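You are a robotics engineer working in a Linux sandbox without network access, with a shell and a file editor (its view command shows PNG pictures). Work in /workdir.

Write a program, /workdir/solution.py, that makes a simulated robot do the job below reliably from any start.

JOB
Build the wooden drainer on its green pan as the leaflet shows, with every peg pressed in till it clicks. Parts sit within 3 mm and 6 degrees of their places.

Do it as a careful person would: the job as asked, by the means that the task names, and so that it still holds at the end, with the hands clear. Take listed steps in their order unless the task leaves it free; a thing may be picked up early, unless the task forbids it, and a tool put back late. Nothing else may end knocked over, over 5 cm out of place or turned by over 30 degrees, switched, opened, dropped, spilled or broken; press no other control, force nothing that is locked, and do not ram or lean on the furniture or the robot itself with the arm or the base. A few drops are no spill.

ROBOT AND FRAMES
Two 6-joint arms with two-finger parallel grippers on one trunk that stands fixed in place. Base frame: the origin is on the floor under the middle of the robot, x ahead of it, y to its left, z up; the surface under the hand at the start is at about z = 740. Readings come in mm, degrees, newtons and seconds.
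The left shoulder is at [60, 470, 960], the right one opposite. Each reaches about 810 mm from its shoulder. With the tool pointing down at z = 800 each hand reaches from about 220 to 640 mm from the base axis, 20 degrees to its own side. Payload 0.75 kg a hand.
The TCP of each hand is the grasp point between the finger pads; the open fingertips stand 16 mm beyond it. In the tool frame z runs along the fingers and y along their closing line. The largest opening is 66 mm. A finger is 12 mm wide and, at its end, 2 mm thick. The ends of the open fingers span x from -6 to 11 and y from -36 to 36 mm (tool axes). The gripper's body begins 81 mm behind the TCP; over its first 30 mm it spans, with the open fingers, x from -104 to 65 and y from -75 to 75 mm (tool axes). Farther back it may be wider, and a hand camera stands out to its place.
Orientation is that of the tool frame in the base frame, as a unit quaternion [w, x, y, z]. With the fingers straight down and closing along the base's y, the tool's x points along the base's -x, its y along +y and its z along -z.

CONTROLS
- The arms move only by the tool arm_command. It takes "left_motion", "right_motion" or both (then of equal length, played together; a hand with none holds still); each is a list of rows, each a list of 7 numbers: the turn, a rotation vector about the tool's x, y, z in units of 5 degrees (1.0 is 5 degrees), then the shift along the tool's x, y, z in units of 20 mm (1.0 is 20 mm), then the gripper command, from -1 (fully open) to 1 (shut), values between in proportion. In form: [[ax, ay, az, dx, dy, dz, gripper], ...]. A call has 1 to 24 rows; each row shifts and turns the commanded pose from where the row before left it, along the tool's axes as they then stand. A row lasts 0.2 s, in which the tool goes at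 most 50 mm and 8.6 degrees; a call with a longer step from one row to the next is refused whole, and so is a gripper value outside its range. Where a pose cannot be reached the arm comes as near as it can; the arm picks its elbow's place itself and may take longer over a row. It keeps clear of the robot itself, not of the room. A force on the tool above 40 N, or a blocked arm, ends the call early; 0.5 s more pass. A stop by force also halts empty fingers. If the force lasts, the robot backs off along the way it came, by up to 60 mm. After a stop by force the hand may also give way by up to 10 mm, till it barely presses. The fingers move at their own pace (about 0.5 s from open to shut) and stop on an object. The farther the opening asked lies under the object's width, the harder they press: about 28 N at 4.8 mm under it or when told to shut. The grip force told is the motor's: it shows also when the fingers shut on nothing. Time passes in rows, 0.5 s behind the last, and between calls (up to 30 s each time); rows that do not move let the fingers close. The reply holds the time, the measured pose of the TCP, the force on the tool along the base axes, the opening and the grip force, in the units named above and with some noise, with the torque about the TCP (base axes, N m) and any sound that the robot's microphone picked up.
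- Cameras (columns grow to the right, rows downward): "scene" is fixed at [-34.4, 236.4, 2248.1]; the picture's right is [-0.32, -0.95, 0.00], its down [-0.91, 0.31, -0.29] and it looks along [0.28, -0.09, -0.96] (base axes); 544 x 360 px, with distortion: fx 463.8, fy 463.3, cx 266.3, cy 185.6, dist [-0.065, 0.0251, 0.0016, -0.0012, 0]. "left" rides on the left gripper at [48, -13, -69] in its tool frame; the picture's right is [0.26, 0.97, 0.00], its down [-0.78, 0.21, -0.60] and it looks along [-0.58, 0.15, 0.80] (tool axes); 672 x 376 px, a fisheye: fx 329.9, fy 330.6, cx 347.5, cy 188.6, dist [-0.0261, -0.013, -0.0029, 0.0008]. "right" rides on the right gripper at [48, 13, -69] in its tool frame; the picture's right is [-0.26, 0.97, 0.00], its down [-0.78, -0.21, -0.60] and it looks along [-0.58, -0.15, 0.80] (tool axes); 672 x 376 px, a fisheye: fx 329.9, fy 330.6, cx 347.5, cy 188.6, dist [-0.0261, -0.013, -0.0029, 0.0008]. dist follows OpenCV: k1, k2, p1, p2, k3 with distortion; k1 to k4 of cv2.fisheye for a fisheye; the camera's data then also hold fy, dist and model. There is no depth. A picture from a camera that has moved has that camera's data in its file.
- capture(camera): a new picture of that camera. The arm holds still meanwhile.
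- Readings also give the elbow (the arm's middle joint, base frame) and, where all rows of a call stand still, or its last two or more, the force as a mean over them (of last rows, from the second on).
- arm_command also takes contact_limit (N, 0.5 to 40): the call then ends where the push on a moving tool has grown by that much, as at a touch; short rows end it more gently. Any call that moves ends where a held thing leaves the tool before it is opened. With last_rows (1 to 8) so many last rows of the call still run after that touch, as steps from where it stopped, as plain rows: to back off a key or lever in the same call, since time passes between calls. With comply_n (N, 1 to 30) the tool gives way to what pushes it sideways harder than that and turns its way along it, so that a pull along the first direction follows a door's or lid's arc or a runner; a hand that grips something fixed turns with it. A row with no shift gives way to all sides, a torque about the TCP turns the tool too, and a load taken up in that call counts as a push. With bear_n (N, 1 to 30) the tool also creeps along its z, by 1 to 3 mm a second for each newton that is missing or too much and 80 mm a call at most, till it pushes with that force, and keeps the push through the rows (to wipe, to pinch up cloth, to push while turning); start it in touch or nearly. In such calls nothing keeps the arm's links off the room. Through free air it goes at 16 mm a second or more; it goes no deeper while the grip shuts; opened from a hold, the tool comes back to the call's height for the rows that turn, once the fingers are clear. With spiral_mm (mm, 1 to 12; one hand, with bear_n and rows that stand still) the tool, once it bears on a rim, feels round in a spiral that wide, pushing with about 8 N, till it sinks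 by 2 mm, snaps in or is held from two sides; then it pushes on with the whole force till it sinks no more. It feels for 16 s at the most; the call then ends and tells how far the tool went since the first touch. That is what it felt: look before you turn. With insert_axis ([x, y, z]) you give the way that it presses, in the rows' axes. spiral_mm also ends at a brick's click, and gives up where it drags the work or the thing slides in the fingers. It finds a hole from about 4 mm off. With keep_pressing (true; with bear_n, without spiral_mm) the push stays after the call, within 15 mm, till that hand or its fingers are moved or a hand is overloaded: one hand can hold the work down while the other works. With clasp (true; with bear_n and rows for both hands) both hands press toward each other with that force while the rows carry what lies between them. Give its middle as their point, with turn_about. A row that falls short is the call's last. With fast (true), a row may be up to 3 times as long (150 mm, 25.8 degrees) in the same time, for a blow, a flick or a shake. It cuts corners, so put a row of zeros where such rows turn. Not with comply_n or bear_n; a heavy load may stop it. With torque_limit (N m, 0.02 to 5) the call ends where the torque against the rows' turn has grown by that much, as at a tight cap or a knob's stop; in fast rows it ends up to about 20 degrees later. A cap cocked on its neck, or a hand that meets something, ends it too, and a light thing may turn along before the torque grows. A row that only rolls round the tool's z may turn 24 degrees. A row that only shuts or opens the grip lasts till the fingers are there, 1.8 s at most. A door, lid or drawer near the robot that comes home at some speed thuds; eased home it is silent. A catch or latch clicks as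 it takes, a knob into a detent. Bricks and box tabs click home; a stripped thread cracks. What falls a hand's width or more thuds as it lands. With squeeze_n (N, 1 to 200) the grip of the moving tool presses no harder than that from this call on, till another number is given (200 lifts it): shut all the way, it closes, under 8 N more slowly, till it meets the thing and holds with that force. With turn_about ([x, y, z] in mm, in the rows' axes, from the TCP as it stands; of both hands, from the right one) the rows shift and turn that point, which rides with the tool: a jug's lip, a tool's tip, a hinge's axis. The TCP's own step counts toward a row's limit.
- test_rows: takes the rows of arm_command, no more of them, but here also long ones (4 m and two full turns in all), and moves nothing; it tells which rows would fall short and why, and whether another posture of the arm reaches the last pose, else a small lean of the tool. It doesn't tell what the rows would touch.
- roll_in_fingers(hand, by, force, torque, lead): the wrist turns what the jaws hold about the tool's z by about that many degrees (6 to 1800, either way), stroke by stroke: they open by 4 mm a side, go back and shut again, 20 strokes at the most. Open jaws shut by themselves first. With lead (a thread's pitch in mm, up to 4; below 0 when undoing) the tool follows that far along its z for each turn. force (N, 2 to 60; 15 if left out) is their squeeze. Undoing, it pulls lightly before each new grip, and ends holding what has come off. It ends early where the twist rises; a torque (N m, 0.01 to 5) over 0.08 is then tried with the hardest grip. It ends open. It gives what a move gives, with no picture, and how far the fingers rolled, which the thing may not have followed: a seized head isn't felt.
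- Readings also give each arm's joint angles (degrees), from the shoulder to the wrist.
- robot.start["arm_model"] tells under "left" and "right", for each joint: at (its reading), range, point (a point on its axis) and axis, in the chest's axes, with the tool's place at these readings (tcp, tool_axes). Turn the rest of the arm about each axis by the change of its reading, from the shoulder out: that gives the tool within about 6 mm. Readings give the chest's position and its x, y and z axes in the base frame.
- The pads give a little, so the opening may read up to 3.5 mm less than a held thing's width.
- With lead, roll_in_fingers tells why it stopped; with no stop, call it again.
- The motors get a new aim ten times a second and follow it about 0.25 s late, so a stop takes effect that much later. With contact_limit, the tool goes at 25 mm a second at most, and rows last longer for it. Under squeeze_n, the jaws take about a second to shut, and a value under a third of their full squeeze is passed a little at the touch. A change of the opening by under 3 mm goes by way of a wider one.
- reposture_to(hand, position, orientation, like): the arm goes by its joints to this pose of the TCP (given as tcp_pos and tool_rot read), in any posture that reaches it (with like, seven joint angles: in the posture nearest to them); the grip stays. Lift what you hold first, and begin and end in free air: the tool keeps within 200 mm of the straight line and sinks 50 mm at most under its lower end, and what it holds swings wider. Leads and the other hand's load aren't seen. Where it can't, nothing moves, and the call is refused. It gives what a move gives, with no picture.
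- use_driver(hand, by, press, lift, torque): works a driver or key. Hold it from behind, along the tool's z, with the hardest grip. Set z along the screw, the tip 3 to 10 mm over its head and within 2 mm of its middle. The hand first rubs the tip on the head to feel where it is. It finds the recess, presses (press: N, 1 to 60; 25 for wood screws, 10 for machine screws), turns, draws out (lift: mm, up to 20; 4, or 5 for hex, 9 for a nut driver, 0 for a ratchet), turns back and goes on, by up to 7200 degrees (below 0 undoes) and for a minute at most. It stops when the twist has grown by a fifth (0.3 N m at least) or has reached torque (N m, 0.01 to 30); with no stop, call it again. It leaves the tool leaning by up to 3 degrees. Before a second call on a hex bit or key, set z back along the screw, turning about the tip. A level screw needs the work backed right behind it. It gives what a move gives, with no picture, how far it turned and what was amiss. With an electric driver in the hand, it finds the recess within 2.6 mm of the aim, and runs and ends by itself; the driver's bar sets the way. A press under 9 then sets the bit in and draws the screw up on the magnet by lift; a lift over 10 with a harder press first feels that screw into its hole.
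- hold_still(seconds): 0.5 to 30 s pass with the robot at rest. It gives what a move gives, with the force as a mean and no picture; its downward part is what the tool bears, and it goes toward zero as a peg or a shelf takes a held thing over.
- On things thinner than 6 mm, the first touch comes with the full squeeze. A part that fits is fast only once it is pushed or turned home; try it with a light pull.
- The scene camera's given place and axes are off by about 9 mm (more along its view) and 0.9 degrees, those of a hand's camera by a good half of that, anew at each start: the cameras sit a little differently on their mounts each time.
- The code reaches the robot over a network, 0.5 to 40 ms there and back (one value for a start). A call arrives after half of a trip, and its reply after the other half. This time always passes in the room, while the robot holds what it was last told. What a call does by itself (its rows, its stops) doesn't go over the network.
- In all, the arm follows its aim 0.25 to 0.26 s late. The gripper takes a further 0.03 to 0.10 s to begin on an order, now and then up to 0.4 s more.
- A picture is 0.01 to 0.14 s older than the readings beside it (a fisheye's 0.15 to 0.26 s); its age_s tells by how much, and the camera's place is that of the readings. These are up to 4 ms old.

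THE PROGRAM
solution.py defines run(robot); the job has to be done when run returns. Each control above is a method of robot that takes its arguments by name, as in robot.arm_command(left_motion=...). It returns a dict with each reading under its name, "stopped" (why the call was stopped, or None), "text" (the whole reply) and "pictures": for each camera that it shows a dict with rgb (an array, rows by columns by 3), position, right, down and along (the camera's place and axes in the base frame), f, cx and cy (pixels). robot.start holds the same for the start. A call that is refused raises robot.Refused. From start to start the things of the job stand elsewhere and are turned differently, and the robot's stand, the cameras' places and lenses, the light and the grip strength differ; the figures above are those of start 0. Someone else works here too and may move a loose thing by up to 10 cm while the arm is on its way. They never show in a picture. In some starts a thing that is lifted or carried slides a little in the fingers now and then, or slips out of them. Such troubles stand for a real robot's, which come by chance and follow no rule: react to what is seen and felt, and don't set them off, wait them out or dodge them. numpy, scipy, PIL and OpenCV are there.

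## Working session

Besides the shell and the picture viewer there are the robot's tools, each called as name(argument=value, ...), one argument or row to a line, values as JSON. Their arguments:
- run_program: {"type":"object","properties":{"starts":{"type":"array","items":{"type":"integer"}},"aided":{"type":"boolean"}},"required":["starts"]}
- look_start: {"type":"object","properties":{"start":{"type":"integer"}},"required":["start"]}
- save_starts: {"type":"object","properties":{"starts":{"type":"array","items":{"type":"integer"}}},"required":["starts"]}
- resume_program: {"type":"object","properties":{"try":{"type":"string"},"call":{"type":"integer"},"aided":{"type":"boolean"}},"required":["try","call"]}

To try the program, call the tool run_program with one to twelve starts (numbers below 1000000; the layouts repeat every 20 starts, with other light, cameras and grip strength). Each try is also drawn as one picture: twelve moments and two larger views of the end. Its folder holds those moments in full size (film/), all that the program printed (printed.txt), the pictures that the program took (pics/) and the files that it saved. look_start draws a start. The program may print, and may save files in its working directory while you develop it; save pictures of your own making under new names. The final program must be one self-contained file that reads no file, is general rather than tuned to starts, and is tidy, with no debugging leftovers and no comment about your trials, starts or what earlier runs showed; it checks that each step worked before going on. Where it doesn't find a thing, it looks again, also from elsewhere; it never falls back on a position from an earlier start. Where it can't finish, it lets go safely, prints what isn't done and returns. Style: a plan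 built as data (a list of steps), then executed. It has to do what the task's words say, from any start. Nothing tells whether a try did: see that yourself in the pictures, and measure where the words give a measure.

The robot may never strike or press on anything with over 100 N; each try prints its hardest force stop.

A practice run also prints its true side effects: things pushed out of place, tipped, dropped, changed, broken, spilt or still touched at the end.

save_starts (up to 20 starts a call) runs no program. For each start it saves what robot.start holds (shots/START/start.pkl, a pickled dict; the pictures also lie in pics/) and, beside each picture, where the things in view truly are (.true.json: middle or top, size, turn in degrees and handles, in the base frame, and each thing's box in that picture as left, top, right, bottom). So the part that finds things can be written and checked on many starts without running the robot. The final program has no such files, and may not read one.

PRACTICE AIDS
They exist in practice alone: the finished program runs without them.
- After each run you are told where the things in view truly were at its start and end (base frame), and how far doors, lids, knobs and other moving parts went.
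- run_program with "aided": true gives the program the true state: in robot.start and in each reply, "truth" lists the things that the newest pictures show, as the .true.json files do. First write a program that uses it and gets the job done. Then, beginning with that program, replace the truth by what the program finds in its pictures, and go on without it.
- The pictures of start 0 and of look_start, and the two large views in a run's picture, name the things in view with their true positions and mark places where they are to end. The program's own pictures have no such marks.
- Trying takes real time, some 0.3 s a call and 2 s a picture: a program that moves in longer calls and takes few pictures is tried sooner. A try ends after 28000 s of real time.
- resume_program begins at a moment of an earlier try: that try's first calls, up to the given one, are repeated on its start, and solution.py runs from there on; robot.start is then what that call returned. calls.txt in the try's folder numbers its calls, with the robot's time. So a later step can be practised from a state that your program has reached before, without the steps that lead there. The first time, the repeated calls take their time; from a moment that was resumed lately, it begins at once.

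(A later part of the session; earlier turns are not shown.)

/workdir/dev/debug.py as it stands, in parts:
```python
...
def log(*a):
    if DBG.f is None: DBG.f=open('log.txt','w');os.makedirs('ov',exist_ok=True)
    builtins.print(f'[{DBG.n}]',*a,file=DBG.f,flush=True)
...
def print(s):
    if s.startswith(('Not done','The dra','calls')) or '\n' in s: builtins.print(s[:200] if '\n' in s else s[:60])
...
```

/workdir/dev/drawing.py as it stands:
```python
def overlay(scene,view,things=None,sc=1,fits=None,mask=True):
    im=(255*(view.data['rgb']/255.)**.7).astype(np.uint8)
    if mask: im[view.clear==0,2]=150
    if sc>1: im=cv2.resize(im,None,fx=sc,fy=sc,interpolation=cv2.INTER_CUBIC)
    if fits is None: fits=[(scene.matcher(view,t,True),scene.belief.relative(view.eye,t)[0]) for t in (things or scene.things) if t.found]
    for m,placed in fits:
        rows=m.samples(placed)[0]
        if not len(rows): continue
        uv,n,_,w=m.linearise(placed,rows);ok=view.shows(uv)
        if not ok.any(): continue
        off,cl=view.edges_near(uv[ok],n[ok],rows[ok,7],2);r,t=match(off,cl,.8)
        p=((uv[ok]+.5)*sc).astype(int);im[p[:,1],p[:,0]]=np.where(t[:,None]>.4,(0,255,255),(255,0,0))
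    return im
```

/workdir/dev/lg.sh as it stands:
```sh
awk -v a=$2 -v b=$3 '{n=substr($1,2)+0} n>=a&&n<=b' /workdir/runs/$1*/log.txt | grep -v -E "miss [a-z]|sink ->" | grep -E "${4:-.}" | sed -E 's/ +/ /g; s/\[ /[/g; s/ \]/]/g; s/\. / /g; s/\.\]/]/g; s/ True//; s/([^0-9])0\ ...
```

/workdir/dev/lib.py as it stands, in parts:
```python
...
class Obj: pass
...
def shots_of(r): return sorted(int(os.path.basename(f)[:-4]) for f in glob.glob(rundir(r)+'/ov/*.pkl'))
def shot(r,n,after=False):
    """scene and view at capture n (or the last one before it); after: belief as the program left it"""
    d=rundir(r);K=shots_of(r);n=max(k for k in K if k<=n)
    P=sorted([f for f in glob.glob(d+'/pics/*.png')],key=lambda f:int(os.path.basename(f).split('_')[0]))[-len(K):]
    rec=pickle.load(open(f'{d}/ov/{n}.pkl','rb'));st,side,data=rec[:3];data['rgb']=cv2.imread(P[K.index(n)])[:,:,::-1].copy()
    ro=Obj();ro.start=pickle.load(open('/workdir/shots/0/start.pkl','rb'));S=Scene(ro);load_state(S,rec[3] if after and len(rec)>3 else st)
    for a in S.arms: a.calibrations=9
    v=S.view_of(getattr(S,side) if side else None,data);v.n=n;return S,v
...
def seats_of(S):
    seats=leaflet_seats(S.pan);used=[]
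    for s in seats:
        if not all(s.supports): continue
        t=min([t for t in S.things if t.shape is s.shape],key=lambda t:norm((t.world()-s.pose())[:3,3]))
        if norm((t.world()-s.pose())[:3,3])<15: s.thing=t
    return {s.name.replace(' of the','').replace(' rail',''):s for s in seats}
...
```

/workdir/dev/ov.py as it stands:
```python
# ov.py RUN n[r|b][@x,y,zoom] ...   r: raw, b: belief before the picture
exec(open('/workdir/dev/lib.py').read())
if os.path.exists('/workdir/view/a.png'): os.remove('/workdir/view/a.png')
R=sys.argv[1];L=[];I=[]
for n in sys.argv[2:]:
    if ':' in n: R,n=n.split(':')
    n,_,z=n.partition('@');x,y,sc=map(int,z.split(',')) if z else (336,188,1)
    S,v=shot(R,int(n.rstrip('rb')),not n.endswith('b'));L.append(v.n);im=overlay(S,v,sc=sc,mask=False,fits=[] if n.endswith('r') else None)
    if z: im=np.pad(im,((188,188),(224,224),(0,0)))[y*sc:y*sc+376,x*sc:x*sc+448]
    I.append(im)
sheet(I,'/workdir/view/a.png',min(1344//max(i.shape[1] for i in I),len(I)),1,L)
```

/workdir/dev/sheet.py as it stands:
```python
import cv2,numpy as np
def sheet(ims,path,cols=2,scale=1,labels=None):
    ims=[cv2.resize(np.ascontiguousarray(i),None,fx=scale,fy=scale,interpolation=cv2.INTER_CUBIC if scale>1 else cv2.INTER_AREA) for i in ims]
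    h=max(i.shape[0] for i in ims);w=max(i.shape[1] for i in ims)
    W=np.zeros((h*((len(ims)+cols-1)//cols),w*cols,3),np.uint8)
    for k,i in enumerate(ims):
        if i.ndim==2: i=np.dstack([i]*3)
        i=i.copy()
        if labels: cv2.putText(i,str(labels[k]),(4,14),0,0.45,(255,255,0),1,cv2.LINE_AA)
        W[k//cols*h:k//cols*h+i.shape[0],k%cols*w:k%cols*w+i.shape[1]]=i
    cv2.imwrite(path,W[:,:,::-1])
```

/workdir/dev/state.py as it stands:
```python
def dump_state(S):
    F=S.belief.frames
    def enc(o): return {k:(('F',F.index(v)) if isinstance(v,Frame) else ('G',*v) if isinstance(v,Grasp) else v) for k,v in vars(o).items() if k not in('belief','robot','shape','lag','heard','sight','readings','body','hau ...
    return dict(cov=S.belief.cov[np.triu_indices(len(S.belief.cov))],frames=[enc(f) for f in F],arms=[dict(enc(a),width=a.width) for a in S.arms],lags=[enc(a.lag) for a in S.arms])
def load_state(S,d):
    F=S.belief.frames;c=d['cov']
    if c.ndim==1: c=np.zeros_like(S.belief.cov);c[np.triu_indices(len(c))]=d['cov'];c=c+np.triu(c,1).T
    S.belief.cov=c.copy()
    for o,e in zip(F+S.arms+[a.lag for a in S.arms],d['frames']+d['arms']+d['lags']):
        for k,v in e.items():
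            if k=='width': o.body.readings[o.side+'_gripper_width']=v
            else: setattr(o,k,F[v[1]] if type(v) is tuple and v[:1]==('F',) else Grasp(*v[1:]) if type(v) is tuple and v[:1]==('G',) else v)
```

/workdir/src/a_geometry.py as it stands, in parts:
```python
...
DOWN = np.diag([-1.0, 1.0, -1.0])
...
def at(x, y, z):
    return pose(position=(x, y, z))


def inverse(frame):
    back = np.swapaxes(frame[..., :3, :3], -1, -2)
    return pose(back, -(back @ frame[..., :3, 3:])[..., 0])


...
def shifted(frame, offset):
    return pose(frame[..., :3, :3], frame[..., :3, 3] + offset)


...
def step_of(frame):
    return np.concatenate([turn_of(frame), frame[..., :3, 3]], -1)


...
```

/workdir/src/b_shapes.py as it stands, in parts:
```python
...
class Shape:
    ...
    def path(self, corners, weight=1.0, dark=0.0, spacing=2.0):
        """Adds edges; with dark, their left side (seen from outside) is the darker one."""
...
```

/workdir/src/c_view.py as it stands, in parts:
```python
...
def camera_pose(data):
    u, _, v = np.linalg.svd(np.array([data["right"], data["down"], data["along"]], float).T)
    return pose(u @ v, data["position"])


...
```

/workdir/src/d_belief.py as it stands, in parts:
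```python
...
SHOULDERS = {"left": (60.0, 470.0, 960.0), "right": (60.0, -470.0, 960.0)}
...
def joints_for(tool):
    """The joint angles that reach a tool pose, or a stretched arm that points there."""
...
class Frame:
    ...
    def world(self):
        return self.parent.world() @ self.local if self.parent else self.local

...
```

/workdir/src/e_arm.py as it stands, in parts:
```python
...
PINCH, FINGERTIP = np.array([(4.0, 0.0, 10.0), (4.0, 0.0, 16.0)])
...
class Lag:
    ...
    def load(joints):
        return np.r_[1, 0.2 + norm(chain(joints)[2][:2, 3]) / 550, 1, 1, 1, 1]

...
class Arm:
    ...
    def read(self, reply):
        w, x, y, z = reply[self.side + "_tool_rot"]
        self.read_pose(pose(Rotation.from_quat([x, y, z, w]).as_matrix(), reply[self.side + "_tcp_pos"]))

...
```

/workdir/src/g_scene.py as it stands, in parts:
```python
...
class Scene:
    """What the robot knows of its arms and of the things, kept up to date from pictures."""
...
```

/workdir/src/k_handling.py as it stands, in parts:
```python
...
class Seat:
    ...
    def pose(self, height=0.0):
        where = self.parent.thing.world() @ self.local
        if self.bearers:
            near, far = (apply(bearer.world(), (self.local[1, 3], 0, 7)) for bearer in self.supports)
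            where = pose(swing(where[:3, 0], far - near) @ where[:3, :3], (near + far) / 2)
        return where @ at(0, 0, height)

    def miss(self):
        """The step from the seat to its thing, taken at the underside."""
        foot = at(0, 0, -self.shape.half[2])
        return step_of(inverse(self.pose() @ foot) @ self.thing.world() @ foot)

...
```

```bash
cd /workdir && export OMP_NUM_THREADS=1 OPENBLAS_NUM_THREADS=1 && sed -n 125,140p src/f_fit.py; sed -n '/^class Shape/,/^def /p' src/b_shapes.py; python dev/ov.py 023_start86 424@330,290,3 424r@330,290,3 423 423r 313 313r
```

```text
        ray = middle - inverse(placed)[:3, 3]
        extent = np.sqrt(np.average((normals * (uv - np.average(uv, 0, weights))).sum(1) ** 2, 0, weights))
        cov = np.diag(np.repeat([0.1 + 6 / (extent + 5), 0.1 + norm(ray) / 1500], 3) ** 2)
        edge_error = 1.2 if self.bodies[0][0].round else 0.25
        cov[3:, 3:] += np.outer(ray, ray) * (0.002 + edge_error / (extent + 1)) ** 2
        return adjoint(at(*middle)) @ cov @ adjoint(at(*middle)).T


def template(bodies, rest, count=80):
    """Points and headings of the top edges of a resting group, with the rarer headings favoured."""
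    rows = []
    for shape, local in bodies:
        where = rest @ local
        edges = shape.edges(apply(inverse(where), where[:3, 3] + 1e4 * EZ))
        points, tangents = apply(where, edges[:, :3]), unit(edges[:, 3:6] @ where[:3, :3].T)
        top = points[:, 2].max(initial=0)
class Shape:
    """A body as sampled edges, to match with pictures, and as solids, to hide things."""

    def __init__(self, name, size, tint=None):
        self.name, self.half, self.tint = name, np.array(size) / 2, tint
        self.boxes, self.round, self.holes, self.repeats, self.corner = [], False, (), (), 0.0
        self.samples, self.bulk = np.zeros((0, 8)), [(-self.half, self.half)]

    def path(self, corners, weight=1.0, dark=0.0, spacing=2.0):
        """Adds edges; with dark, their left side (seen from outside) is the darker one."""
        corners = np.asarray(corners, float)
        for a, b in zip(corners, corners[1:]):
            n = int(norm(b - a) / spacing + 0.77) or 1
            rows = np.zeros((n, 8))
            rows[:, :3] = a + np.outer((np.arange(n) + 0.5) / n, b - a)
            rows[:, 3:] = *(b - a) / n, weight, dark
            self.samples = np.vstack([self.samples, rows])

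    def ring(self, x, y, z, radius, weight=1.0, dark=0.0):
        a = np.linspace(0, 2 * np.pi, 25)
        self.path(np.c_[x + radius * np.cos(a), y + radius * np.sin(a), z + 0 * a], weight, dark)

    def outline(self, half_x, half_y, z, radius, weight=1.0):
        corners = []
        for k, (sx, sy) in enumerate([(1, 1), (-1, 1), (-1, -1), (1, -1)]):
            for a in np.linspace(k, k + 1, 4) * np.pi / 2:
                corners.append((sx * (half_x - radius) + radius * np.cos(a),
                                sy * (half_y - radius) + radius * np.sin(a), z))
        self.path(corners + corners[:1], weight)

    def prism(self, profile, y0, y1, weight=1.0):
        for y in (y0, y1):
            self.path([(x, y, z) for x, z in profile + profile[:1]], weight)
        for x, z in profile:
            self.path([(x, y0, z), (x, y1, z)], weight)

    def solid(self, low, high):
        self.boxes.append((np.minimum(low, high), np.maximum(low, high)))

    def rib(self, x, y, half_x, half_y, z0, z1, weight):
        self.solid((x - half_x, y - half_y, z0), (x + half_x, y + half_y, z1))
        profile = [(x - half_x, z0), (x + half_x, z0), (x + half_x, z1), (x - half_x, z1)]
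        self.prism(profile, y - half_y, y + half_y, weight)

    def edges(self, eye):
        """Rows of point, tangent, weight and dark side, for a viewer at eye."""
        if self.round:
            return peg_outline(self.half[2], eye)
        parts = [self.samples]
        for quarter in itertools.product((-1, 1), (-1, 1)) if self.corner else ():
            centre = (self.half[:2] - self.corner) * quarter
            rows = flanks(centre, self.corner, self.half[2] - 3, eye)
            parts.append(rows[((rows[:, :2] - centre) * quarter > 0).all(1)])
        return np.vstack(parts)

    def core(self):
        """Points inside the body."""
        boxes = self.boxes or [(-self.half * EZ, self.half * EZ)]
        return np.vstack([lattice(np.minimum(a + 3, (a + b) / 2), np.maximum(b - 3, (a + b) / 2), 15) for a, b in boxes])

    def hides(self, eye, points, slack=0.25):
        """Which of the points a viewer at eye cannot see for this body."""
        ray = points - eye
        per_mm = 1 / np.where(abs(ray) < 1e-9, 1e-9, ray)

        def meets(enter, leave):
            return (enter < leave) & (enter < 1) & (leave > 0)

        def meets_box(low, high):
            a, b = ((low - eye) * per_mm).T, ((high - eye) * per_mm).T
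            return meets(np.maximum.reduce(list(np.minimum(a, b))), np.minimum.reduce(list(np.maximum(a, b))))

        hidden = np.zeros(len(points), bool)
        if not meets_box(-self.half, self.half).any():
            return hidden
        for low, high in self.boxes:
            hidden |= meets_box(low + slack, high - slack)
        if self.round:
            square = (ray[:, :2] ** 2).sum(1) + 1e-9
            middle = -ray[:, :2] @ eye[:2] / square
            half = np.sqrt(np.maximum(middle ** 2 - (eye[:2] @ eye[:2] - (PEG_RADIUS - slack) ** 2) / square, 0))
            a, b = ((k * (self.half[2] - PEG_ROUND) - eye[2]) * per_mm[:, 2] for k in (-1, 1))
            hidden |= meets(np.maximum(middle - half, np.minimum(a, b)), np.minimum(middle + half, np.maximum(a, b)))
        return hidden


def flanks(centre, radius, half_length, eye):
```

View /workdir/view/a.png

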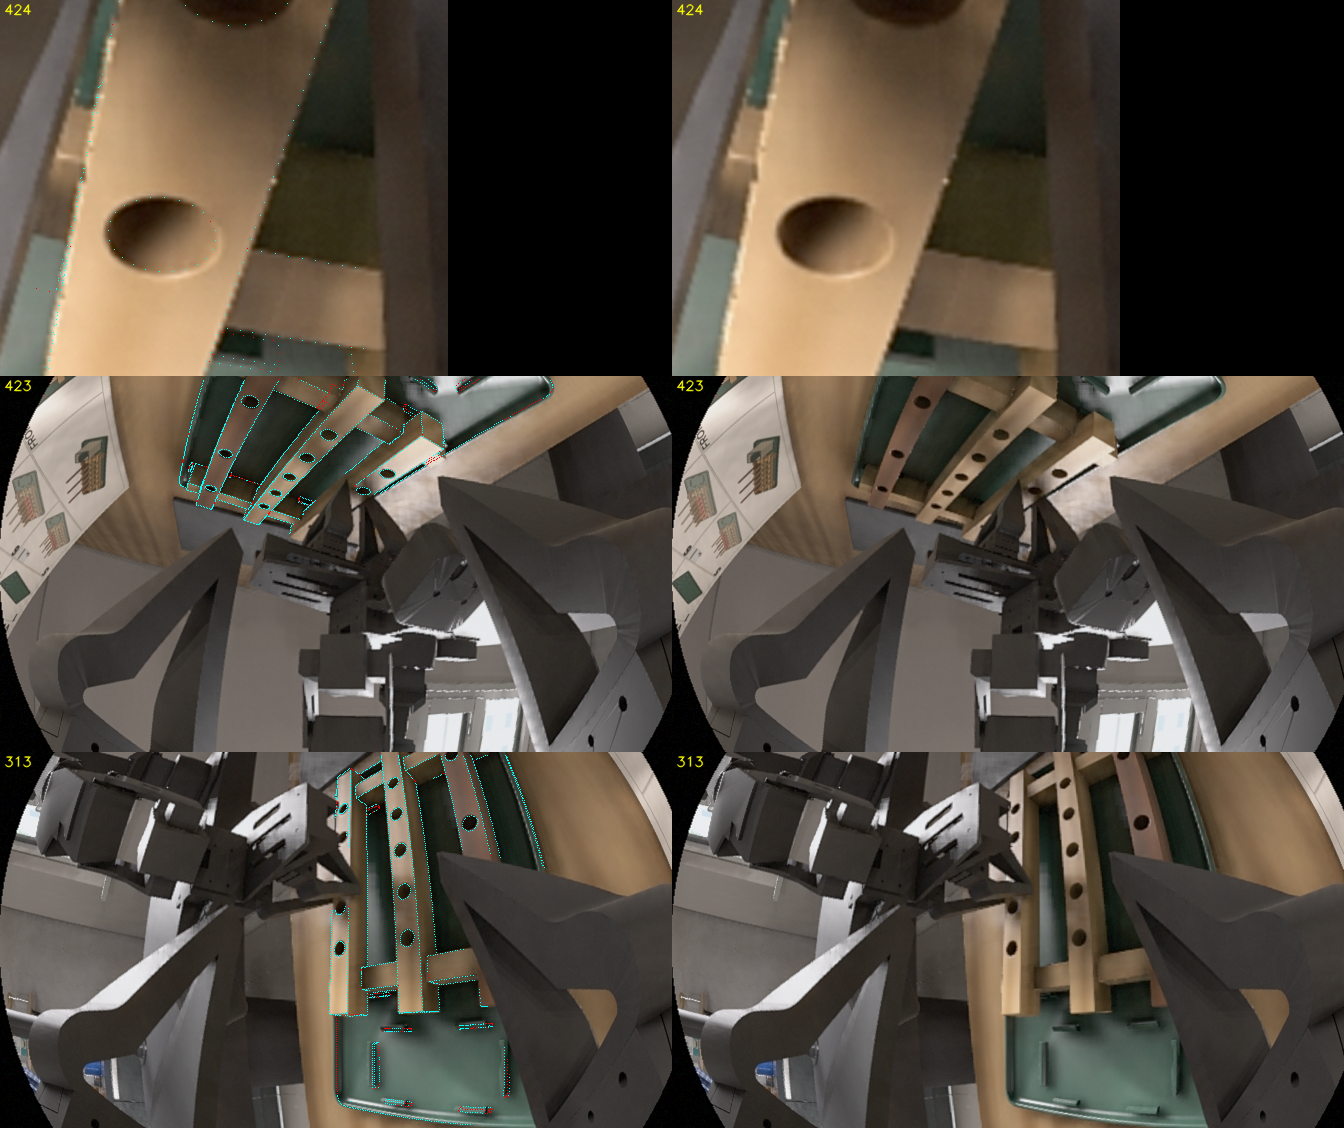

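```bash
cd /workdir && sh dev/lg.sh 023_start84 250 296 'mov|say|TROUBLE|pick|place|seize|slide|recover|hand_over|set_down' | cut -c1-190 | head -50; grep -n "say.*stop" runs/023_start86/log.txt | cut -c1-250
```

```text
[252] mov l [549 60 826] err [5.9 -3.4 22.9] 2.2deg
[253] mov r [525 -126 891] err [.5 -1 .7] .2deg q [25 44 62 37 71 -49]
[256] mov l [543 67 811] err [.7 1 1.7] .4deg
[259] mov l [541 66 798] err [-1.9 .4 -5.1] .7deg
[262] say stopped in row 4 (left hand): the force on the tool passed its limit at 40 N (the readings are from after the stop); the commanded pose is n
[263] mov l [543 64 812] err [2.1 -1.7 14.5] 1.0deg F [0 0 0] [-13.3, 9.4, -.1]
[263] TROUBLE the left arm was stopped in row 4 (left hand): the force on the tool passed its limit at 40 N (the readings are from after the stop); th
[263] recover t=407
[266] mov l [542 80 878] err [.2 0 16.6] 1.2deg F [0 0 0] [32.0, -23.4, -2.1]
[266] hand_over left t=412
[267] mov r [211 -465 1043] err [-2.5 -2 1.8] 1.2deg q [-1 -42 128 0 92 -1]
[268] say stopped in row 7 (left hand): the force on the tool passed its limit at 40 N (the readings are from after the stop); the commanded pose is n
[269] mov l [544 80 896] err [1.2 .6 17.2] 1.2deg F [0 0 0] [-26.5, 18.4, -4.0]
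[269] TROUBLE the left arm was stopped in row 7 (left hand): the force on the tool passed its limit at 40 N (the readings are from after the stop); th
[269] recover t=421
[271] hand_over left t=423
[272] say stopped in row 5 (left hand): the force on the tool passed its limit at 40 N (the readings are from after the stop); the commanded pose is n
[273] mov l [544 81 915] err [1.6 0 14.5] 1.5deg F [0 0 0] [-28.1, 19.6, -5.2]
[273] TROUBLE the left arm was stopped in row 5 (left hand): the force on the tool passed its limit at 40 N (the readings are from after the stop); th
[273] recover t=426
[275] say stopped in row 2 (left hand): the force on the tool passed its limit at 40 N (the readings are from after the stop); the commanded pose is n
[275] hand_over left t=429
[276] say stopped in row 4 (left hand): the force on the tool passed its limit at 40 N (the readings are from after the stop); the commanded pose is n
[277] mov l [545 80 920] err [.8 -.5 4.2] .8deg F [0 0 0] [7.0, -4.6, 3.3]
[277] TROUBLE the left arm was stopped in row 4 (left hand): the force on the tool passed its limit at 40 N (the readings are from after the stop); th
[277] recover t=432
[279] hand_over left t=434
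[281] mov l [521 67 957] err [-.2 -.9 9.2] 1.3deg q [-25 55 72 -117 85 -3]
[282] seize right glass rail 34.0 t=444
[284] mov r [555 -47 932] err [-11 13 -7] 1.8deg q [31 40 73 67 39 -140]
[286] mov r [574 -31 920] err [-1.7 1 -1.6] .7deg
[288] mov r [582 -11 908] err [-.9 -.1 -.9] .2deg
[292] mov l [524 125 941] err [-.1 -.9 4.1] .8deg
[294] hand_over right t=458
[295] mov l [203 471 1031] err [-4.7 -.5 -4.2] .8deg q [1 -42 129 -1 92 0]
[296] mov r [528 -76 881] err [-5.2 2.7 -21.3] 2.3deg q [24 49 71 76 63 -114]
1019:[537]   say stopped in row 20 (left hand): the force on the tool passed its limit at 40 N (the readings are from after the stop); the commanded pose is now the measured one
```

```bash
cd /workdir && cat src/i_planner.py
```

```text
# ---------------------------------------------------------------- planning

Option = namedtuple("Option", "cost arm grasp turned joints", defaults=(None, None))
Meeting = namedtuple("Meeting", "giver_joints grasp turned")
Way = namedtuple("Way", "cost start meetings place")
HANDOVER_COST = 1.5
BLIND_COST = 7.0
STAND_OFF, WALL_GAP, PAN_WALL = 60.0, 14.0, 99.5


def strain(joints):
    """How awkward a posture is; infinite beyond the joints' limits."""
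    room = joint_room(joints)
    twist = (joints[..., 3] / 120) ** 2 + (joints[..., 5] / 220) ** 2
    elbow = ((joints[..., 2] - joints[..., 2].clip(52, 132)) / 12) ** 2
    return np.where(room < 0, np.inf, twist + elbow + np.maximum(0, 1 - room / 8) ** 2)


class Planner:
    """Chooses grasps, meeting places and routes that keep clear of everything known."""

    def __init__(self, scene):
        self.scene, self.setbacks = scene, 0

    def dice(self):
        """Chance that falls the same way each time, and another way after each setback."""
        return np.random.default_rng(self.setbacks)

    def obstacles(self, ignore=(), arm=None):
        """Boxes of the room and the things, and of that arm if one is given."""
        boxes = self.scene.room + [box(thing.world(), *corners) for thing in self.scene.things
                                   if thing.found and thing not in ignore for corners in thing.shape.bulk]
        if arm:
            boxes += hand_and_arm(arm)
        return boxes

    @staticmethod
    def room_at(arm, joints, opening, boxes, load=None):
        _, fore, _, tool = arm.frames(joints)
        points, radii = hand_points(opening)
        if load:
            points = np.vstack([points, apply(load.local, lattice(-load.shape.half, load.shape.half, 12))])
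            radii = np.pad(radii, (0, len(points) - len(radii)))
        points = np.concatenate([apply(tool, points), apply(fore, FOREARM_POINTS)], -2)
        return clearance(points, np.r_[radii, np.full(len(FOREARM_POINTS), 48.0)], boxes)

    def detours(self, arm, ends):
        """Waypoints between two postures: first ever farther above and behind the ends, then aside as well."""
        tools = arm.frames(ends)[-1]
        ways = np.stack([(EZ, EZ), unit((arm.base.local[:3, 3] - tools[:, :3, 3]) * (1, 1, 0)), -tools[:, :3, 2]], 1)
        retreats = [(0, 0, 0), (30, 0, 0), (0, 0, 70), (70, 10, 0), (10, 110, 20), (120, 40, 0), (110, 130, 0), (190, 70, 0)]
        backed = []
        for pair in np.array(sorted(itertools.product(retreats, retreats), key=np.sum)):
            backed.append(np.where(pair.any(1)[:, None], arm.solve(shifted(tools, (pair[:, None] @ ways)[:, 0])), ends))
        yield from backed
        dice = self.dice()
        for reach in np.linspace(10, 40, 300):
            first, last = via = backed[dice.integers(40)].copy()
            yield np.array([first, (first + last) / 2 + reach * dice.normal(size=6), last])
            end = dice.integers(2)
            via[end] = arm.solve(shifted(tools[end], dice.normal((0, 0, 40), 3 * reach)))
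            yield via

    def route(self, arm, goal):
        """A free joint path to the goal, or None; close by its ends it may be as tight as they are."""
        boxes, opening = self.obstacles([arm.load], self.scene.other(arm)), max(arm.opening, arm.width)
        ends = np.array([arm.joints, goal])
        end_room = self.room_at(arm, ends, opening, boxes, arm.load)
        for via in self.detours(arm, ends):
            path = joint_line(ends[0], *via.clip(JOINT_LOW, JOINT_HIGH), ends[1])
            travelled = norm((path[:, None] - ends) * (8, 8, 6, 2, 3, 1))
            needed = np.minimum(18, (end_room - 1.5 + 0.15 * travelled).min(1))
            if all((self.room_at(arm, path[k::4], opening, boxes, arm.load) > needed[k::4]).all() for k in (0, 2, 1, 3)):
                return path
        return None

    def way_out(self, arm):
        """The straight move, up or back along the fingers, that frees a hand; None if it is free."""
        boxes, tool = self.obstacles([arm.load], self.scene.other(arm)), arm.tool.world()
        if self.room_at(arm, arm.joints, arm.width, boxes, arm.load) > 20:
            return None
        lengths = (40, 20) if not arm.load else (30 + ENTRY[arm.load.shape], 40, 20)
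        offers = []
        for length, way in itertools.product(lengths, (EZ, -tool[:3, 2])):
            path = arm.line_to(shifted(tool, length * way))
            room = self.room_at(arm, path, arm.width, boxes, arm.load)
            if joint_room(path[-1]) > -2:
                offers.append((3 * room.min() + room[-1] + (way is EZ), path))
        return max(offers, key=lambda offer: offer[0], default=(0, None))[1]

    def vantage(self, arm, points, distance, slant, unlike=(), busy=()):
        """Joints from which the hand's camera sees the points, from about that far and that much aslant.

        It avoids the rays tried before, and the busy boxes. The answer is its cost, the joints and the ray.
        """
        other, middle = self.scene.other(arm), points.mean(0)
        bearings, slants, rolls, distances = self.dice().uniform(
            (-130, -10, -180, 0.85 * distance), (130, 75, 180, distance + 220), (8000, 4)).T
        sights = rz(heading(middle - arm.base.local[:3, 3]) + bearings) @ ry(180 - slants) @ rz(rolls)
        rays = sights[:, :, 2]
        cameras = pose(sights @ rx(-11), middle - distances[:, None] * rays)
        joints = arm.solve(cameras @ inverse(arm.eye.local))
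        costs = strain(joints) / 2 + ((slants - slant) / 30) ** 2 + ((distances - distance) / 90) ** 2 + (bearings * slants / 7000) ** 2
        for ray in unlike:
            costs += 3 * np.exp(-(angle_between(rays, ray) / 20) ** 2)
        boxes, best = self.obstacles([arm.load], other) + list(busy), (np.inf, None, None)
        order = np.flatnonzero(np.isfinite(costs))
        order = order[clearance(apply(arm.frames(joints[order])[-1], np.outer((-10, -100, -190), EZ)), 45, boxes) > 20]
        shown = arm.sight.shows(arm.sight.project(apply(inverse(cameras[order]), points)))
        screens = [(block(half), inverse(frame)) for frame, half in self.obstacles([other.load], other) if frame[2, 3] > TABLE + 35]
        for cost, k, seen in sorted(zip(costs[order] + BLIND_COST * (1 - shown.mean(1)), order, shown)):
            if cost > best[0]:
                break
            if self.room_at(arm, joints[k], OPEN, boxes, arm.load) > 25:
                for screen, back in screens if busy else ():
                    seen = seen & ~screen.hides(apply(back, cameras[k, :3, 3]), apply(back, points))
                cost = costs[k] + BLIND_COST * (1 - seen.mean())
                best = min(best, (cost, joints[k], rays[k]), key=lambda offer: offer[0])
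        return best

    def options(self, thing, where, arm, ways, lift, placing=False):
        """For each grasp, the easiest free posture that has the thing at this pose or a like one; best first."""
        turned = symmetries(thing.shape)
        boxes = self.obstacles([thing])
        tools = (where @ turned)[None] @ inverse(np.array([grasp.hold for grasp in ways]))[:, None]
        if placing:
            tools = shifted(tools, np.array([grasp.drop for grasp in ways])[:, None, None] * EZ)
        joints = arm.solve(shifted(tools[:, :, None], np.outer((0, lift / 2, lift), EZ)))
        lean = angle_between(tools[..., :3, 2], -EZ)
        costs = strain(joints).max(-1) + np.where(lean < 65, (lean / (22 if placing else 35)) ** 2, np.inf)
        costs += self.dice().uniform(0, min(self.setbacks, 3), costs.shape)
        found = []
        for grasp, grasp_costs, postures in zip(ways, costs, joints):
            for k in np.argsort(grasp_costs)[:min(8, np.isfinite(grasp_costs).sum())]:
                room = self.room_at(arm, postures[k], min(OPEN, grasp.width + 6), boxes).min()
                if room > (-3 if arm.load else -1):
                    found.append(Option(grasp_costs[k] + grasp.cost / 2 + max(0, 2 - room) / 2, arm, grasp, turned[k], postures[k, 0]))
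                    break
        return sorted(found, key=lambda option: option.cost)

    def best_way(self, thing, seat, lift):
        """The holds by which the thing gets to its seat most easily: their cost, the holds and the meetings between."""
        ways, arms, holder = grasps(thing.shape), self.scene.arms, self.scene.holder(thing)
        places = [option for arm in arms for option in self.options(thing, seat, arm, ways, lift, True)]
        if holder:
            starts = [Option(0.0, holder, holder.grasp._replace(hold=thing.local))]
            places += [option._replace(cost=option.cost / 2 - 1)
                       for option in self.options(thing, seat, holder, [starts[0].grasp], lift, True)]
        else:
            starts = [option for arm in arms for option in self.options(thing, thing.world(), arm, ways, 35)]
        relays = {arm: [Option(0.0, arm, grasp) for grasp in relay_grasps(thing.shape)] for arm in arms}
        meetings, offers = {}, []
        for start, place in itertools.product(starts, places):
            counts = (1, 3) if start.arm is not place.arm else (0,) if start.grasp is place.grasp else (2, 4)
            offers += [(start.cost + place.cost + HANDOVER_COST * count, count, start, place) for count in counts]

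        def meet(giver, taker):
            if (id(giver), id(taker)) not in meetings:
                meetings[id(giver), id(taker)] = self.meeting(thing, giver, taker)
            return meetings[id(giver), id(taker)]

        def link(giver, count, place):
            """The meetings of so many handovers that end with the placing hold."""
            for taker in [place] if count == 1 else relays[self.scene.other(giver.arm)]:
                rest = meet(giver, taker) and ([] if count == 1 else link(taker, count - 1, place))
                if rest is not None:
                    return [meet(giver, taker)] + rest
            return None

        for cost, count, start, place in sorted(offers, key=lambda offer: offer[0]):
            found = link(start, count, place) if count else []
            if found is not None:
                return Way(cost, start, found, place)
        return None

    def meeting(self, thing, giver, taker):
        """Where the giver can hold the thing out, so that the taker gets its grasp."""
        turned, opening = symmetries(thing.shape), min(OPEN, taker.grasp.width + 14)
        takes = giver.grasp.hold @ turned @ inverse(taker.grasp.hold)
        apart = (norm(apply(takes, -90 * EZ) + 90 * EZ) > 100) & (norm(apply(takes, PINCH) - PINCH) > 17)
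        turned, takes = turned[apart], takes[apart]
        if not len(takes):
            return None
        hand = [box(pose(), *corners) for corners in HAND_BOXES] + finger_boxes(pose(), giver.grasp.width + 6)
        points, radii = hand_points(opening)
        room = clearance(apply(takes, points), radii, hand)
        free = room > max(3.5 - min(self.setbacks, 2), min(room.max(), 15) - 2)
        turned, takes = turned[free], takes[free]
        if not len(takes):
            return None
        dice = self.dice()
        spots = dice.uniform((-40, -120, TABLE + 130), (70, 120, TABLE + 290), (1500, 3)) + self.scene.stand.local[0, 3] * EX
        tools = pose(Rotation.random(len(spots), dice).as_matrix(), spots) @ inverse(giver.grasp.hold)
        approach = pose(position=np.outer((0, -STAND_OFF), EZ))
        giving = giver.arm.solve(tools[:, None] @ approach)
        costs = strain(giving).sum(-1) + (norm(giving[:, 0] - giver.arm.joints) / 200) ** 2 + (spots[:, 2] - TABLE) / 300
        best = np.argsort(costs)[:200]
        tools, giving = tools[best], giving[best]
        taking = taker.arm.solve(tools[:, None, None] @ takes[None, :, None] @ approach)
        costs = costs[best, None] + strain(taking).sum(-1)
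        boxes = self.obstacles([thing])
        for i, k in zip(*np.unravel_index(np.argsort(costs, None)[:min(60, np.isfinite(costs).sum())], costs.shape)):
            limbs = arm_boxes(giver.arm.frames(giving[i, 0]))[:2]
            if (self.room_at(giver.arm, giving[i], OPEN, boxes).min() > 20
                    and self.room_at(taker.arm, taking[i, k], OPEN, boxes + limbs).min() > 20
                    and clearance(apply(tools[i] @ giver.grasp.hold, thing.shape.core()), 6, boxes) > 20):
                return Meeting(giving[i, 0], taker.grasp, turned[k])
        return None

    def room_to_draw(self):
        """How far the pan can be drawn toward the robot before it meets a thing or the table's edge."""
        pan, stand = self.scene.pan, self.scene.stand
        boxes = [box(thing.world(), -thing.shape.half, thing.shape.half) for thing in self.scene.things if not thing.rides_on(pan)]
        pulls = np.arange(0, 130, 5)
        points = apply(shifted(pan.world(), -np.outer(pulls, self.near_wall()[:3, 0])), lattice(-PAN.half, PAN.half, 15))
        room = clearance(points, 0, boxes)
        free = (room > min(10, room[0] - 1)) & (points[..., 0].min(1) > self.scene.table[0, 0] + 5)
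        return pulls[np.logical_and.accumulate(free)].max(initial=0)

    def near_wall(self):
        """A frame in the pan's wall toward the robot, with x pointing into the pan."""
        pan = self.scene.pan.world()
        side = np.sign(pan[0, 1])
        return pan @ pose(rz(90 * side), (-10, -PAN_WALL * side, PAN_FLOOR + 1.5))

    def shove(self, distance):
        """The arm, and its tool's pose from the near wall, for sliding the pan that far away with both fingertips.

        They push at the nearest rail, and pull at the inside of the wall.
        """
        pan, wall, offers = self.scene.pan, self.near_wall(), []
        moved = [thing for thing in self.scene.things if thing.rides_on(pan)]
        rail_side = PAN_WALL - RAIL_PITCH - PLATE_RAIL.half[1]
        tips, leans = ((rail_side - WALL_GAP, 0, 16), (25, 32, 40, 50)) if distance > 0 else ((WALL_GAP, 0, 0), (0, 10, 20, 30))
        for arm, lean, roll in itertools.product(self.scene.arms, leans, (0, 180)):
            touch = pose(ry(-lean) @ DOWN @ rz(roll), tips) @ at(*-FINGERTIP)
            joints = arm.solve(wall @ pose(position=[(0, 0, 40), (0, 0, 0), (distance, 0, 0), (distance, 0, 40)]) @ touch)
            room = min(self.room_at(arm, joints[:2], OPEN, self.obstacles([pan])).min(),
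                       self.room_at(arm, joints[2:], OPEN, self.obstacles(moved)).min())
            if room > 0 and np.isfinite(strain(joints).max()):
                offers.append((strain(joints).max() + lean / 25, arm, touch))
        if not offers:
            raise Trouble("no hand gets at the pan to slide it")
        return min(offers, key=lambda offer: offer[0])[1:]

    def free_spot(self, arm):
        """A pose of the tool at which its load just touches the table, clear of the other things."""
        load, dice = arm.load, self.dice()
        spots = np.c_[dice.uniform(*self.scene.table + [(90, 100), (-90, -100)], (400, 2)), np.zeros(400)]
        upright = rz(dice.uniform(0, 360, 400)) @ swing(load.world()[:3, 2], EZ) @ load.world()[:3, :3]
        tools = np.vstack([pose(upright, spots) @ inverse(load.local), pose(rz(dice.uniform(0, 360, 400)) @ DOWN, spots)])
        points = np.vstack([apply(load.local, lattice(-load.shape.half, load.shape.half, 1000)), hand_points(arm.width)[0]])
        tools = shifted(tools, np.outer(TABLE + 2 - apply(tools, points)[..., 2].min(1), EZ))
        boxes = self.obstacles([load])[1:]
        for tool in tools[joint_room(arm.solve(shifted(tools, STAND_OFF * EZ))) > 10]:
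            if self.room_at(arm, arm.solve(tool), OPEN, boxes, load) > 12:
                return tool
        raise Trouble(f"no place is free for the {load.name}")
```

```bash
cd /workdir && export OMP_NUM_THREADS=1 OPENBLAS_NUM_THREADS=1 && cat > /tmp/a.py <<'E'
exec(open('/workdir/dev/lib.py').read())
import re
for d in sorted(glob.glob('runs/02[13]_*')+glob.glob('runs/018_*')):
    r=os.path.basename(d);st=[int(l[1:].split(']')[0]) for l in open(d+'/log.txt') if 'say stopped' in l]
    lo=[]
    for n in shots_of(r):
        rec=pickle.load(open(f'{d}/ov/{n}.pkl','rb'))
        if rec[1]:
            ro=None
            T=camera_pose(rec[2])
            lo.append((n,rec[1],T))
    ro=Obj();ro.start=pickle.load(open('/workdir/shots/0/start.pkl','rb'));S=Scene(ro)
    E=np.array([(n,joints_for(shifted(T@inverse(getattr(S,s).mount),-np.array(SHOULDERS[s])))[2]) for n,s,T in lo])
    print(r,'min elbow %.0f'%E[:,1].min(),'n<45:',(E[:,1]<45).sum(),'n<50:',(E[:,1]<50).sum(),'stops',[(n,round(E[E[:,0]<n][-2:,1].min())) for n in st])
E
python /tmp/a.py; sh dev/lg.sh 023_start84 296 345 'say|TROUBLE|pick|place|seize|slide|recover|hand_over|set_down| q '|head -20; cat src/h_grasps.py | sed -n 20,99p
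```

```text
018_start61 min elbow 39 n<45: 20 n<50: 72 stops []
018_start63 min elbow 41 n<45: 13 n<50: 55 stops []
018_start64 min elbow 41 n<45: 21 n<50: 103 stops []
018_start66 min elbow 37 n<45: 19 n<50: 61 stops [(168, 99)]
018_start67 min elbow 38 n<45: 21 n<50: 55 stops []
018_start71 min elbow 40 n<45: 7 n<50: 41 stops []
018_start74 min elbow 37 n<45: 24 n<50: 72 stops []
018_start77 min elbow 37 n<45: 19 n<50: 80 stops []
021_start60 min elbow 39 n<45: 14 n<50: 53 stops []
021_start62 min elbow 37 n<45: 21 n<50: 57 stops [(269, 49)]
021_start65 min elbow 31 n<45: 30 n<50: 64 stops [(1203, 43)]
021_start68 min elbow 42 n<45: 6 n<50: 30 stops []
021_start69 min elbow 43 n<45: 6 n<50: 62 stops []
021_start72 min elbow 39 n<45: 21 n<50: 51 stops []
021_start73 min elbow 39 n<45: 11 n<50: 47 stops []
021_start75 min elbow 39 n<45: 24 n<50: 51 stops []
021_start76 min elbow 39 n<45: 13 n<50: 51 stops []
021_start78 min elbow 29 n<45: 22 n<50: 51 stops []
023_start70 min elbow 34 n<45: 14 n<50: 44 stops []
023_start79 min elbow 37 n<45: 22 n<50: 60 stops []
023_start80 min elbow 39 n<45: 8 n<50: 42 stops [(187, 119)]
023_start81 min elbow 39 n<45: 22 n<50: 59 stops []
023_start83 min elbow 46 n<45: 0 n<50: 54 stops []
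023_start84 min elbow 34 n<45: 34 n<50: 96 stops [(245, 42), (248, 39), (262, 34), (268, 34), (272, 34), (275, 34), (276, 34)]
023_start85 min elbow 35 n<45: 17 n<50: 66 stops []
023_start86 min elbow 38 n<45: 40 n<50: 79 stops [(537, 48)]
023_start87 min elbow 34 n<45: 22 n<50: 48 stops [(101, 107)]
023_start97 min elbow 43 n<45: 5 n<50: 64 stops []
[296] mov r [528 -76 881] err [-5.2 2.7 -21.3] 2.3deg q [24 49 71 76 63 -114]
[297] seize left glass rail 34.0 t=466
[298] mov l [526 52 963] err [1.4 -.2 -6.5] .9deg q [-26 45 77 -105 66 -54]
[308] place left glass rail t=480
[309] mov r [213 -466 1043] err [-.6 -2.8 1] 1.0deg q [-2 -41 128 0 92 -1]
[311] mov l [541 66 821] err [-.7 .1 -1] .7deg q [-34 59 42 -21 67 62]
[312] mov r [454 -39 856] err [-7.3 9.4 1.2] .8deg q [53 34 89 -33 27 7]
    """The ways to hold a thing, leaving out those that its symmetries give."""
    x, y, z = shape.half
    tilts, found = (0, -8, 8, -16, 16, -24, 24, -32, 32, -40, 40, -50, 50, -62, 62, -75, 75), []
    if shape.round:
        for tilt in range(-45, 46, 5):
            end_on_to_camera = min(5, (max(0, tilt - 3) / 9) ** 2)
            found += pinches((0, 0, z - 14), -EZ, EY, 2 * y, (tilt,), end_on_to_camera)
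        for height in (z - 14, 0, 14 - z):
            found += pinches((0, 0, height), -EZ, EY, 2 * y, (-115, -90, -65, 65, 90, 115), 1.0)
    elif shape is POT:
        for offset in (0, -25, 25, -42, 42):
            found += pinches((offset, 0, z - 14), -EZ, EY, 2 * y, tilts, abs(offset) / 30)
        for side in (-1, 1):
            found += pinches((side * (x - POT_WALL / 2), 0, z - 14), -EZ, EX, POT_WALL, tilts[:9], 2.5)
    elif shape is DIVIDER:
        for offset in (0, -12, 12):
            found += pinches((offset, 0, z - 12), -EZ, EY, 2 * y, tilts, abs(offset) / 20, 5.0)
            found += pinches((1.3 * offset, 0, z - 26), -EZ, EY, 2 * y, tilts, 1.5, 19.0)
        found += pinches((0, 0, z - 19), -EZ, EX, 2 * x, tilts, 2.0, 12.0)
    else:
        offsets = (-31, 31, -80, 80) if shape is BEARER else (-18, 18, -50, 50, -72, 72)
        for offset, side in itertools.product(offsets, (-1, 1)):
            cost = (offset / 45) ** 2
            found += pinches((offset, 0, side * (16 - z)), -side * EZ, EY, 2 * y, tilts, cost)
            found += pinches((offset, 15.5 - y, 0), -EY, side * EZ, 2 * z, tilts, cost)
    return found


def relay_grasps(shape):
    """Grasps from below and from the side, which leave the top free for the other hand."""
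    x, y, z = shape.half
    found = []
    for closing in (EY, -EY):
        found += pinches((x / 2 if x > 40 else 0, 0, 12 - z), EZ, closing, 2 * y, (0,))
        found += pinches((max(0, x - 14), 0, -2), -EX, closing, 2 * y, (0,))
    return found


def presses(shape):
    """The ways to hold the nearly shut fingertips just over the top of a thing."""
    return pinches((0, 0, shape.half[2] + PRESS_GAP + (FINGERTIP - PINCH)[2]), -EZ, EX, 4.0, range(-35, 36, 5))


# ---------------------------------------------------------------- clearance

def finger_points():
    points = []
    for z in np.r_[16, 12, np.arange(6, -61, -8)]:
        far, near, outer = -2 - 0.37 * (16 - z), 9 + 0.22 * (16 - z), 2 + 0.44 * (16 - z)
        points.append(lattice((far, 0, z), (near, outer, z), 10))
    return np.vstack(points)


FINGER_POINTS = finger_points()
BODY_POINTS = np.vstack([lattice(low, high, 22) for low, high in HAND_BOXES])
FOREARM_POINTS = np.outer(np.linspace(0, FOREARM, 9), EX)


def hand_points(opening):
    """Points of the hand in the tool's frame, and the room that each needs."""
    finger = FINGER_POINTS + EY * opening / 2
    points = np.vstack([finger, finger * (1, -1, 1), BODY_POINTS])
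    return points, np.r_[np.ones(2 * len(finger)), np.full(len(BODY_POINTS), 8.0)]


def finger_boxes(tool, opening):
    return [box(tool, (-2 - 0.37 * back, side * opening / 2, 16 - back), (9 + 0.22 * back, side * (opening / 2 + 2 + 0.44 * back), front))
            for back, front in ((12, 16), (30, 4), (52, -14), (76, -36)) for side in (-1, 1)]


def clearance(points, radii, boxes, enough=30.0):
    """For each set of points, the least room to spare from the boxes."""
    least = np.full(points.shape[:-1], enough)
    lowest = points[..., 2] - radii - enough
    for frame, half in boxes:
        near = lowest < frame[2, 3] + abs(frame[2, :3]) @ half
        if near.any():
            room = box_distance(half, apply(inverse(frame), points[near])) - np.broadcast_to(radii, near.shape)[near]
            least[near] = np.minimum(least[near], room)
    return least.min(-1)
```

```bash
cd /workdir && export OMP_NUM_THREADS=1 OPENBLAS_NUM_THREADS=1 && sh dev/lg.sh 023_start86 280 1200 'JUMP|False sc' | cut -c1-110 | head -20; grep -A1 "sink .*front rail 12" runs/023_start86/log.txt | grep mov | awk '{printf "%s %s %s; ", $1,$4,$5}'; cat > /tmp/a.py <<'E'
exec(open('/workdir/dev/lib.py').read())
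S,v=shot('023_start86',312,True);z=seats_of(S);ix={k:S.things.index(s.thing) for k,s in z.items() if s.thing}
for n in (495,535,560,590,690,795,980,1195):
    S,v=shot('023_start86',n,True);z=seats_of(S)
    for k,i in ix.items(): z[k].thing=S.things[i]
    print(v.n,z['bearer 1'].miss().round(1),z['bearer 2'].miss().round(1),S.pan.world()[:3,3].round(1), step_of(inverse(S.left.load.local)@at(*PINCH)@pose(DOWN)).round())
E
python /tmp/a.py
```

```text
[435] trk RL bearer False sc35 [0 0 0 0 0 0]
[438] trk RL bearer False sc29 [0 0 0 0 0 0]
[523] trk RL bearer False sc28 [0 0 0 0 0 0]
[544] trk RL bearer False sc37 [0 0 0 0 0 0]
[579] trk RL bearer False sc38 [0 0 0 0 0 0]
[611] trk RL bearer False sc38 [0 0 0 0 0 0]
[808] trk RL bearer False sc33 [0 0 0 0 0 0]
[811] trk RL bearer False sc32 [0 0 0 0 0 0]
[814] trk RL bearer False sc37 [0 0 0 0 0 0]
[817] trk RL bearer False sc36 [0 0 0 0 0 0]
[820] trk RL bearer False sc37 [0 0 0 0 0 0]
[823] trk RL bearer False sc37 [0 0 0 0 0 0]
[996] trk RL bearer False sc35 [0 0 0 0 0 0]
[999] trk RL bearer False sc37 [0 0 0 0 0 0]
[1002] trk RL bearer False sc35 [0 0 0 0 0 0]
[1005] trk RL bearer False sc36 [0 0 0 0 0 0]
[1008] trk RL bearer False sc36 [0 0 0 0 0 0]
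[1011] trk RL bearer False sc38 [0 0 0 0 0 0]
[1014] trk RL bearer False sc35 [0 0 0 0 0 0]
[1017] trk RL bearer False sc37 [0 0 0 0 0 0]
[306] [368. 89.; [333] [371. 89.; [369] [372. 89.; [419] [374. 88.; [451] [376. 87.; [488] [380. 84.; [530] [383. 83.; [563] [384. 81.; [586] [384. 78.; [624] [386. 139.; [647] [386. 137.; [686] [385. 136.; [724] [382. 83.; [757] [384. 83.; [786] [384. 81.; [815] [388. 137.; [841] [387. 136.; [872] [388. 135.; [930] [389. 159.; [953] [389. 158.; [977] [389. 157.; [1021] [390. 155.; [1060] [389. 153.; [1084] [389. 152.; [1118] [389. 150.; [1159] [387. 150.; [1188] [386. 149.; 494 [ 0.4 -0.  -0.1 -1.8  0.8 -0.4] [-0.3 -0.3  1.1 14.3  1.2 -0.1] [431.4  67.7 746.9] [-1. 20.  0. 19.  0.  4.]
535 [ 0.3  0.  -0.1 -2.3  0.5 -0.3] [-0.2 -0.3  1.  17.5  1.2 -0.1] [432.3  67.3 747. ] [-1. 26.  0. 20.  0.  4.]
559 [ 0.2  0.   0.1 -2.2  0.4 -0.4] [-0.2 -0.4  1.  17.6  1.6 -0.2] [433.   66.8 747.2] [-1. 29.  0. 20.  0.  4.]
588 [ 0.1 -0.   0.2 -2.1  0.6 -0.5] [-0.1 -0.4  1.3 17.8  2.1 -0.2] [432.4  65.2 747.4] [-1. 31.  0. 20.  0.  5.]
690 [-0.2 -0.3 -0.  -1.9  1.4 -0.7] [-0.2 -0.4  0.6 13.9  0.8 -0.3] [432.6  64.8 747.6] [  21.    0. -179.  -20.    0.    4.]
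795 [-0.2 -0.2 -0.3 -1.9  1.3 -0.7] [-0.  -0.6  1.1 18.3  1.2 -0.5] [433.2  64.4 747.6] [-1. 24.  0. 21.  0.  4.]
979 [-0.4 -0.4 -0.4 -1.5  1.9 -0.8] [-0.  -0.6 -0.  19.3  0.5 -0.6] [433.7  63.3 747.5] [ -31.   -1. -176.  -49.    0.    4.]
1194 [-0.3 -0.1 -0.  -1.9  1.5 -0.4] [-0.1 -0.6 -0.1 14.7 -0.3 -0.6] [432.3  64.5 746.9] [ -81.   -1. -161.  -48.   -0.    6.]
```

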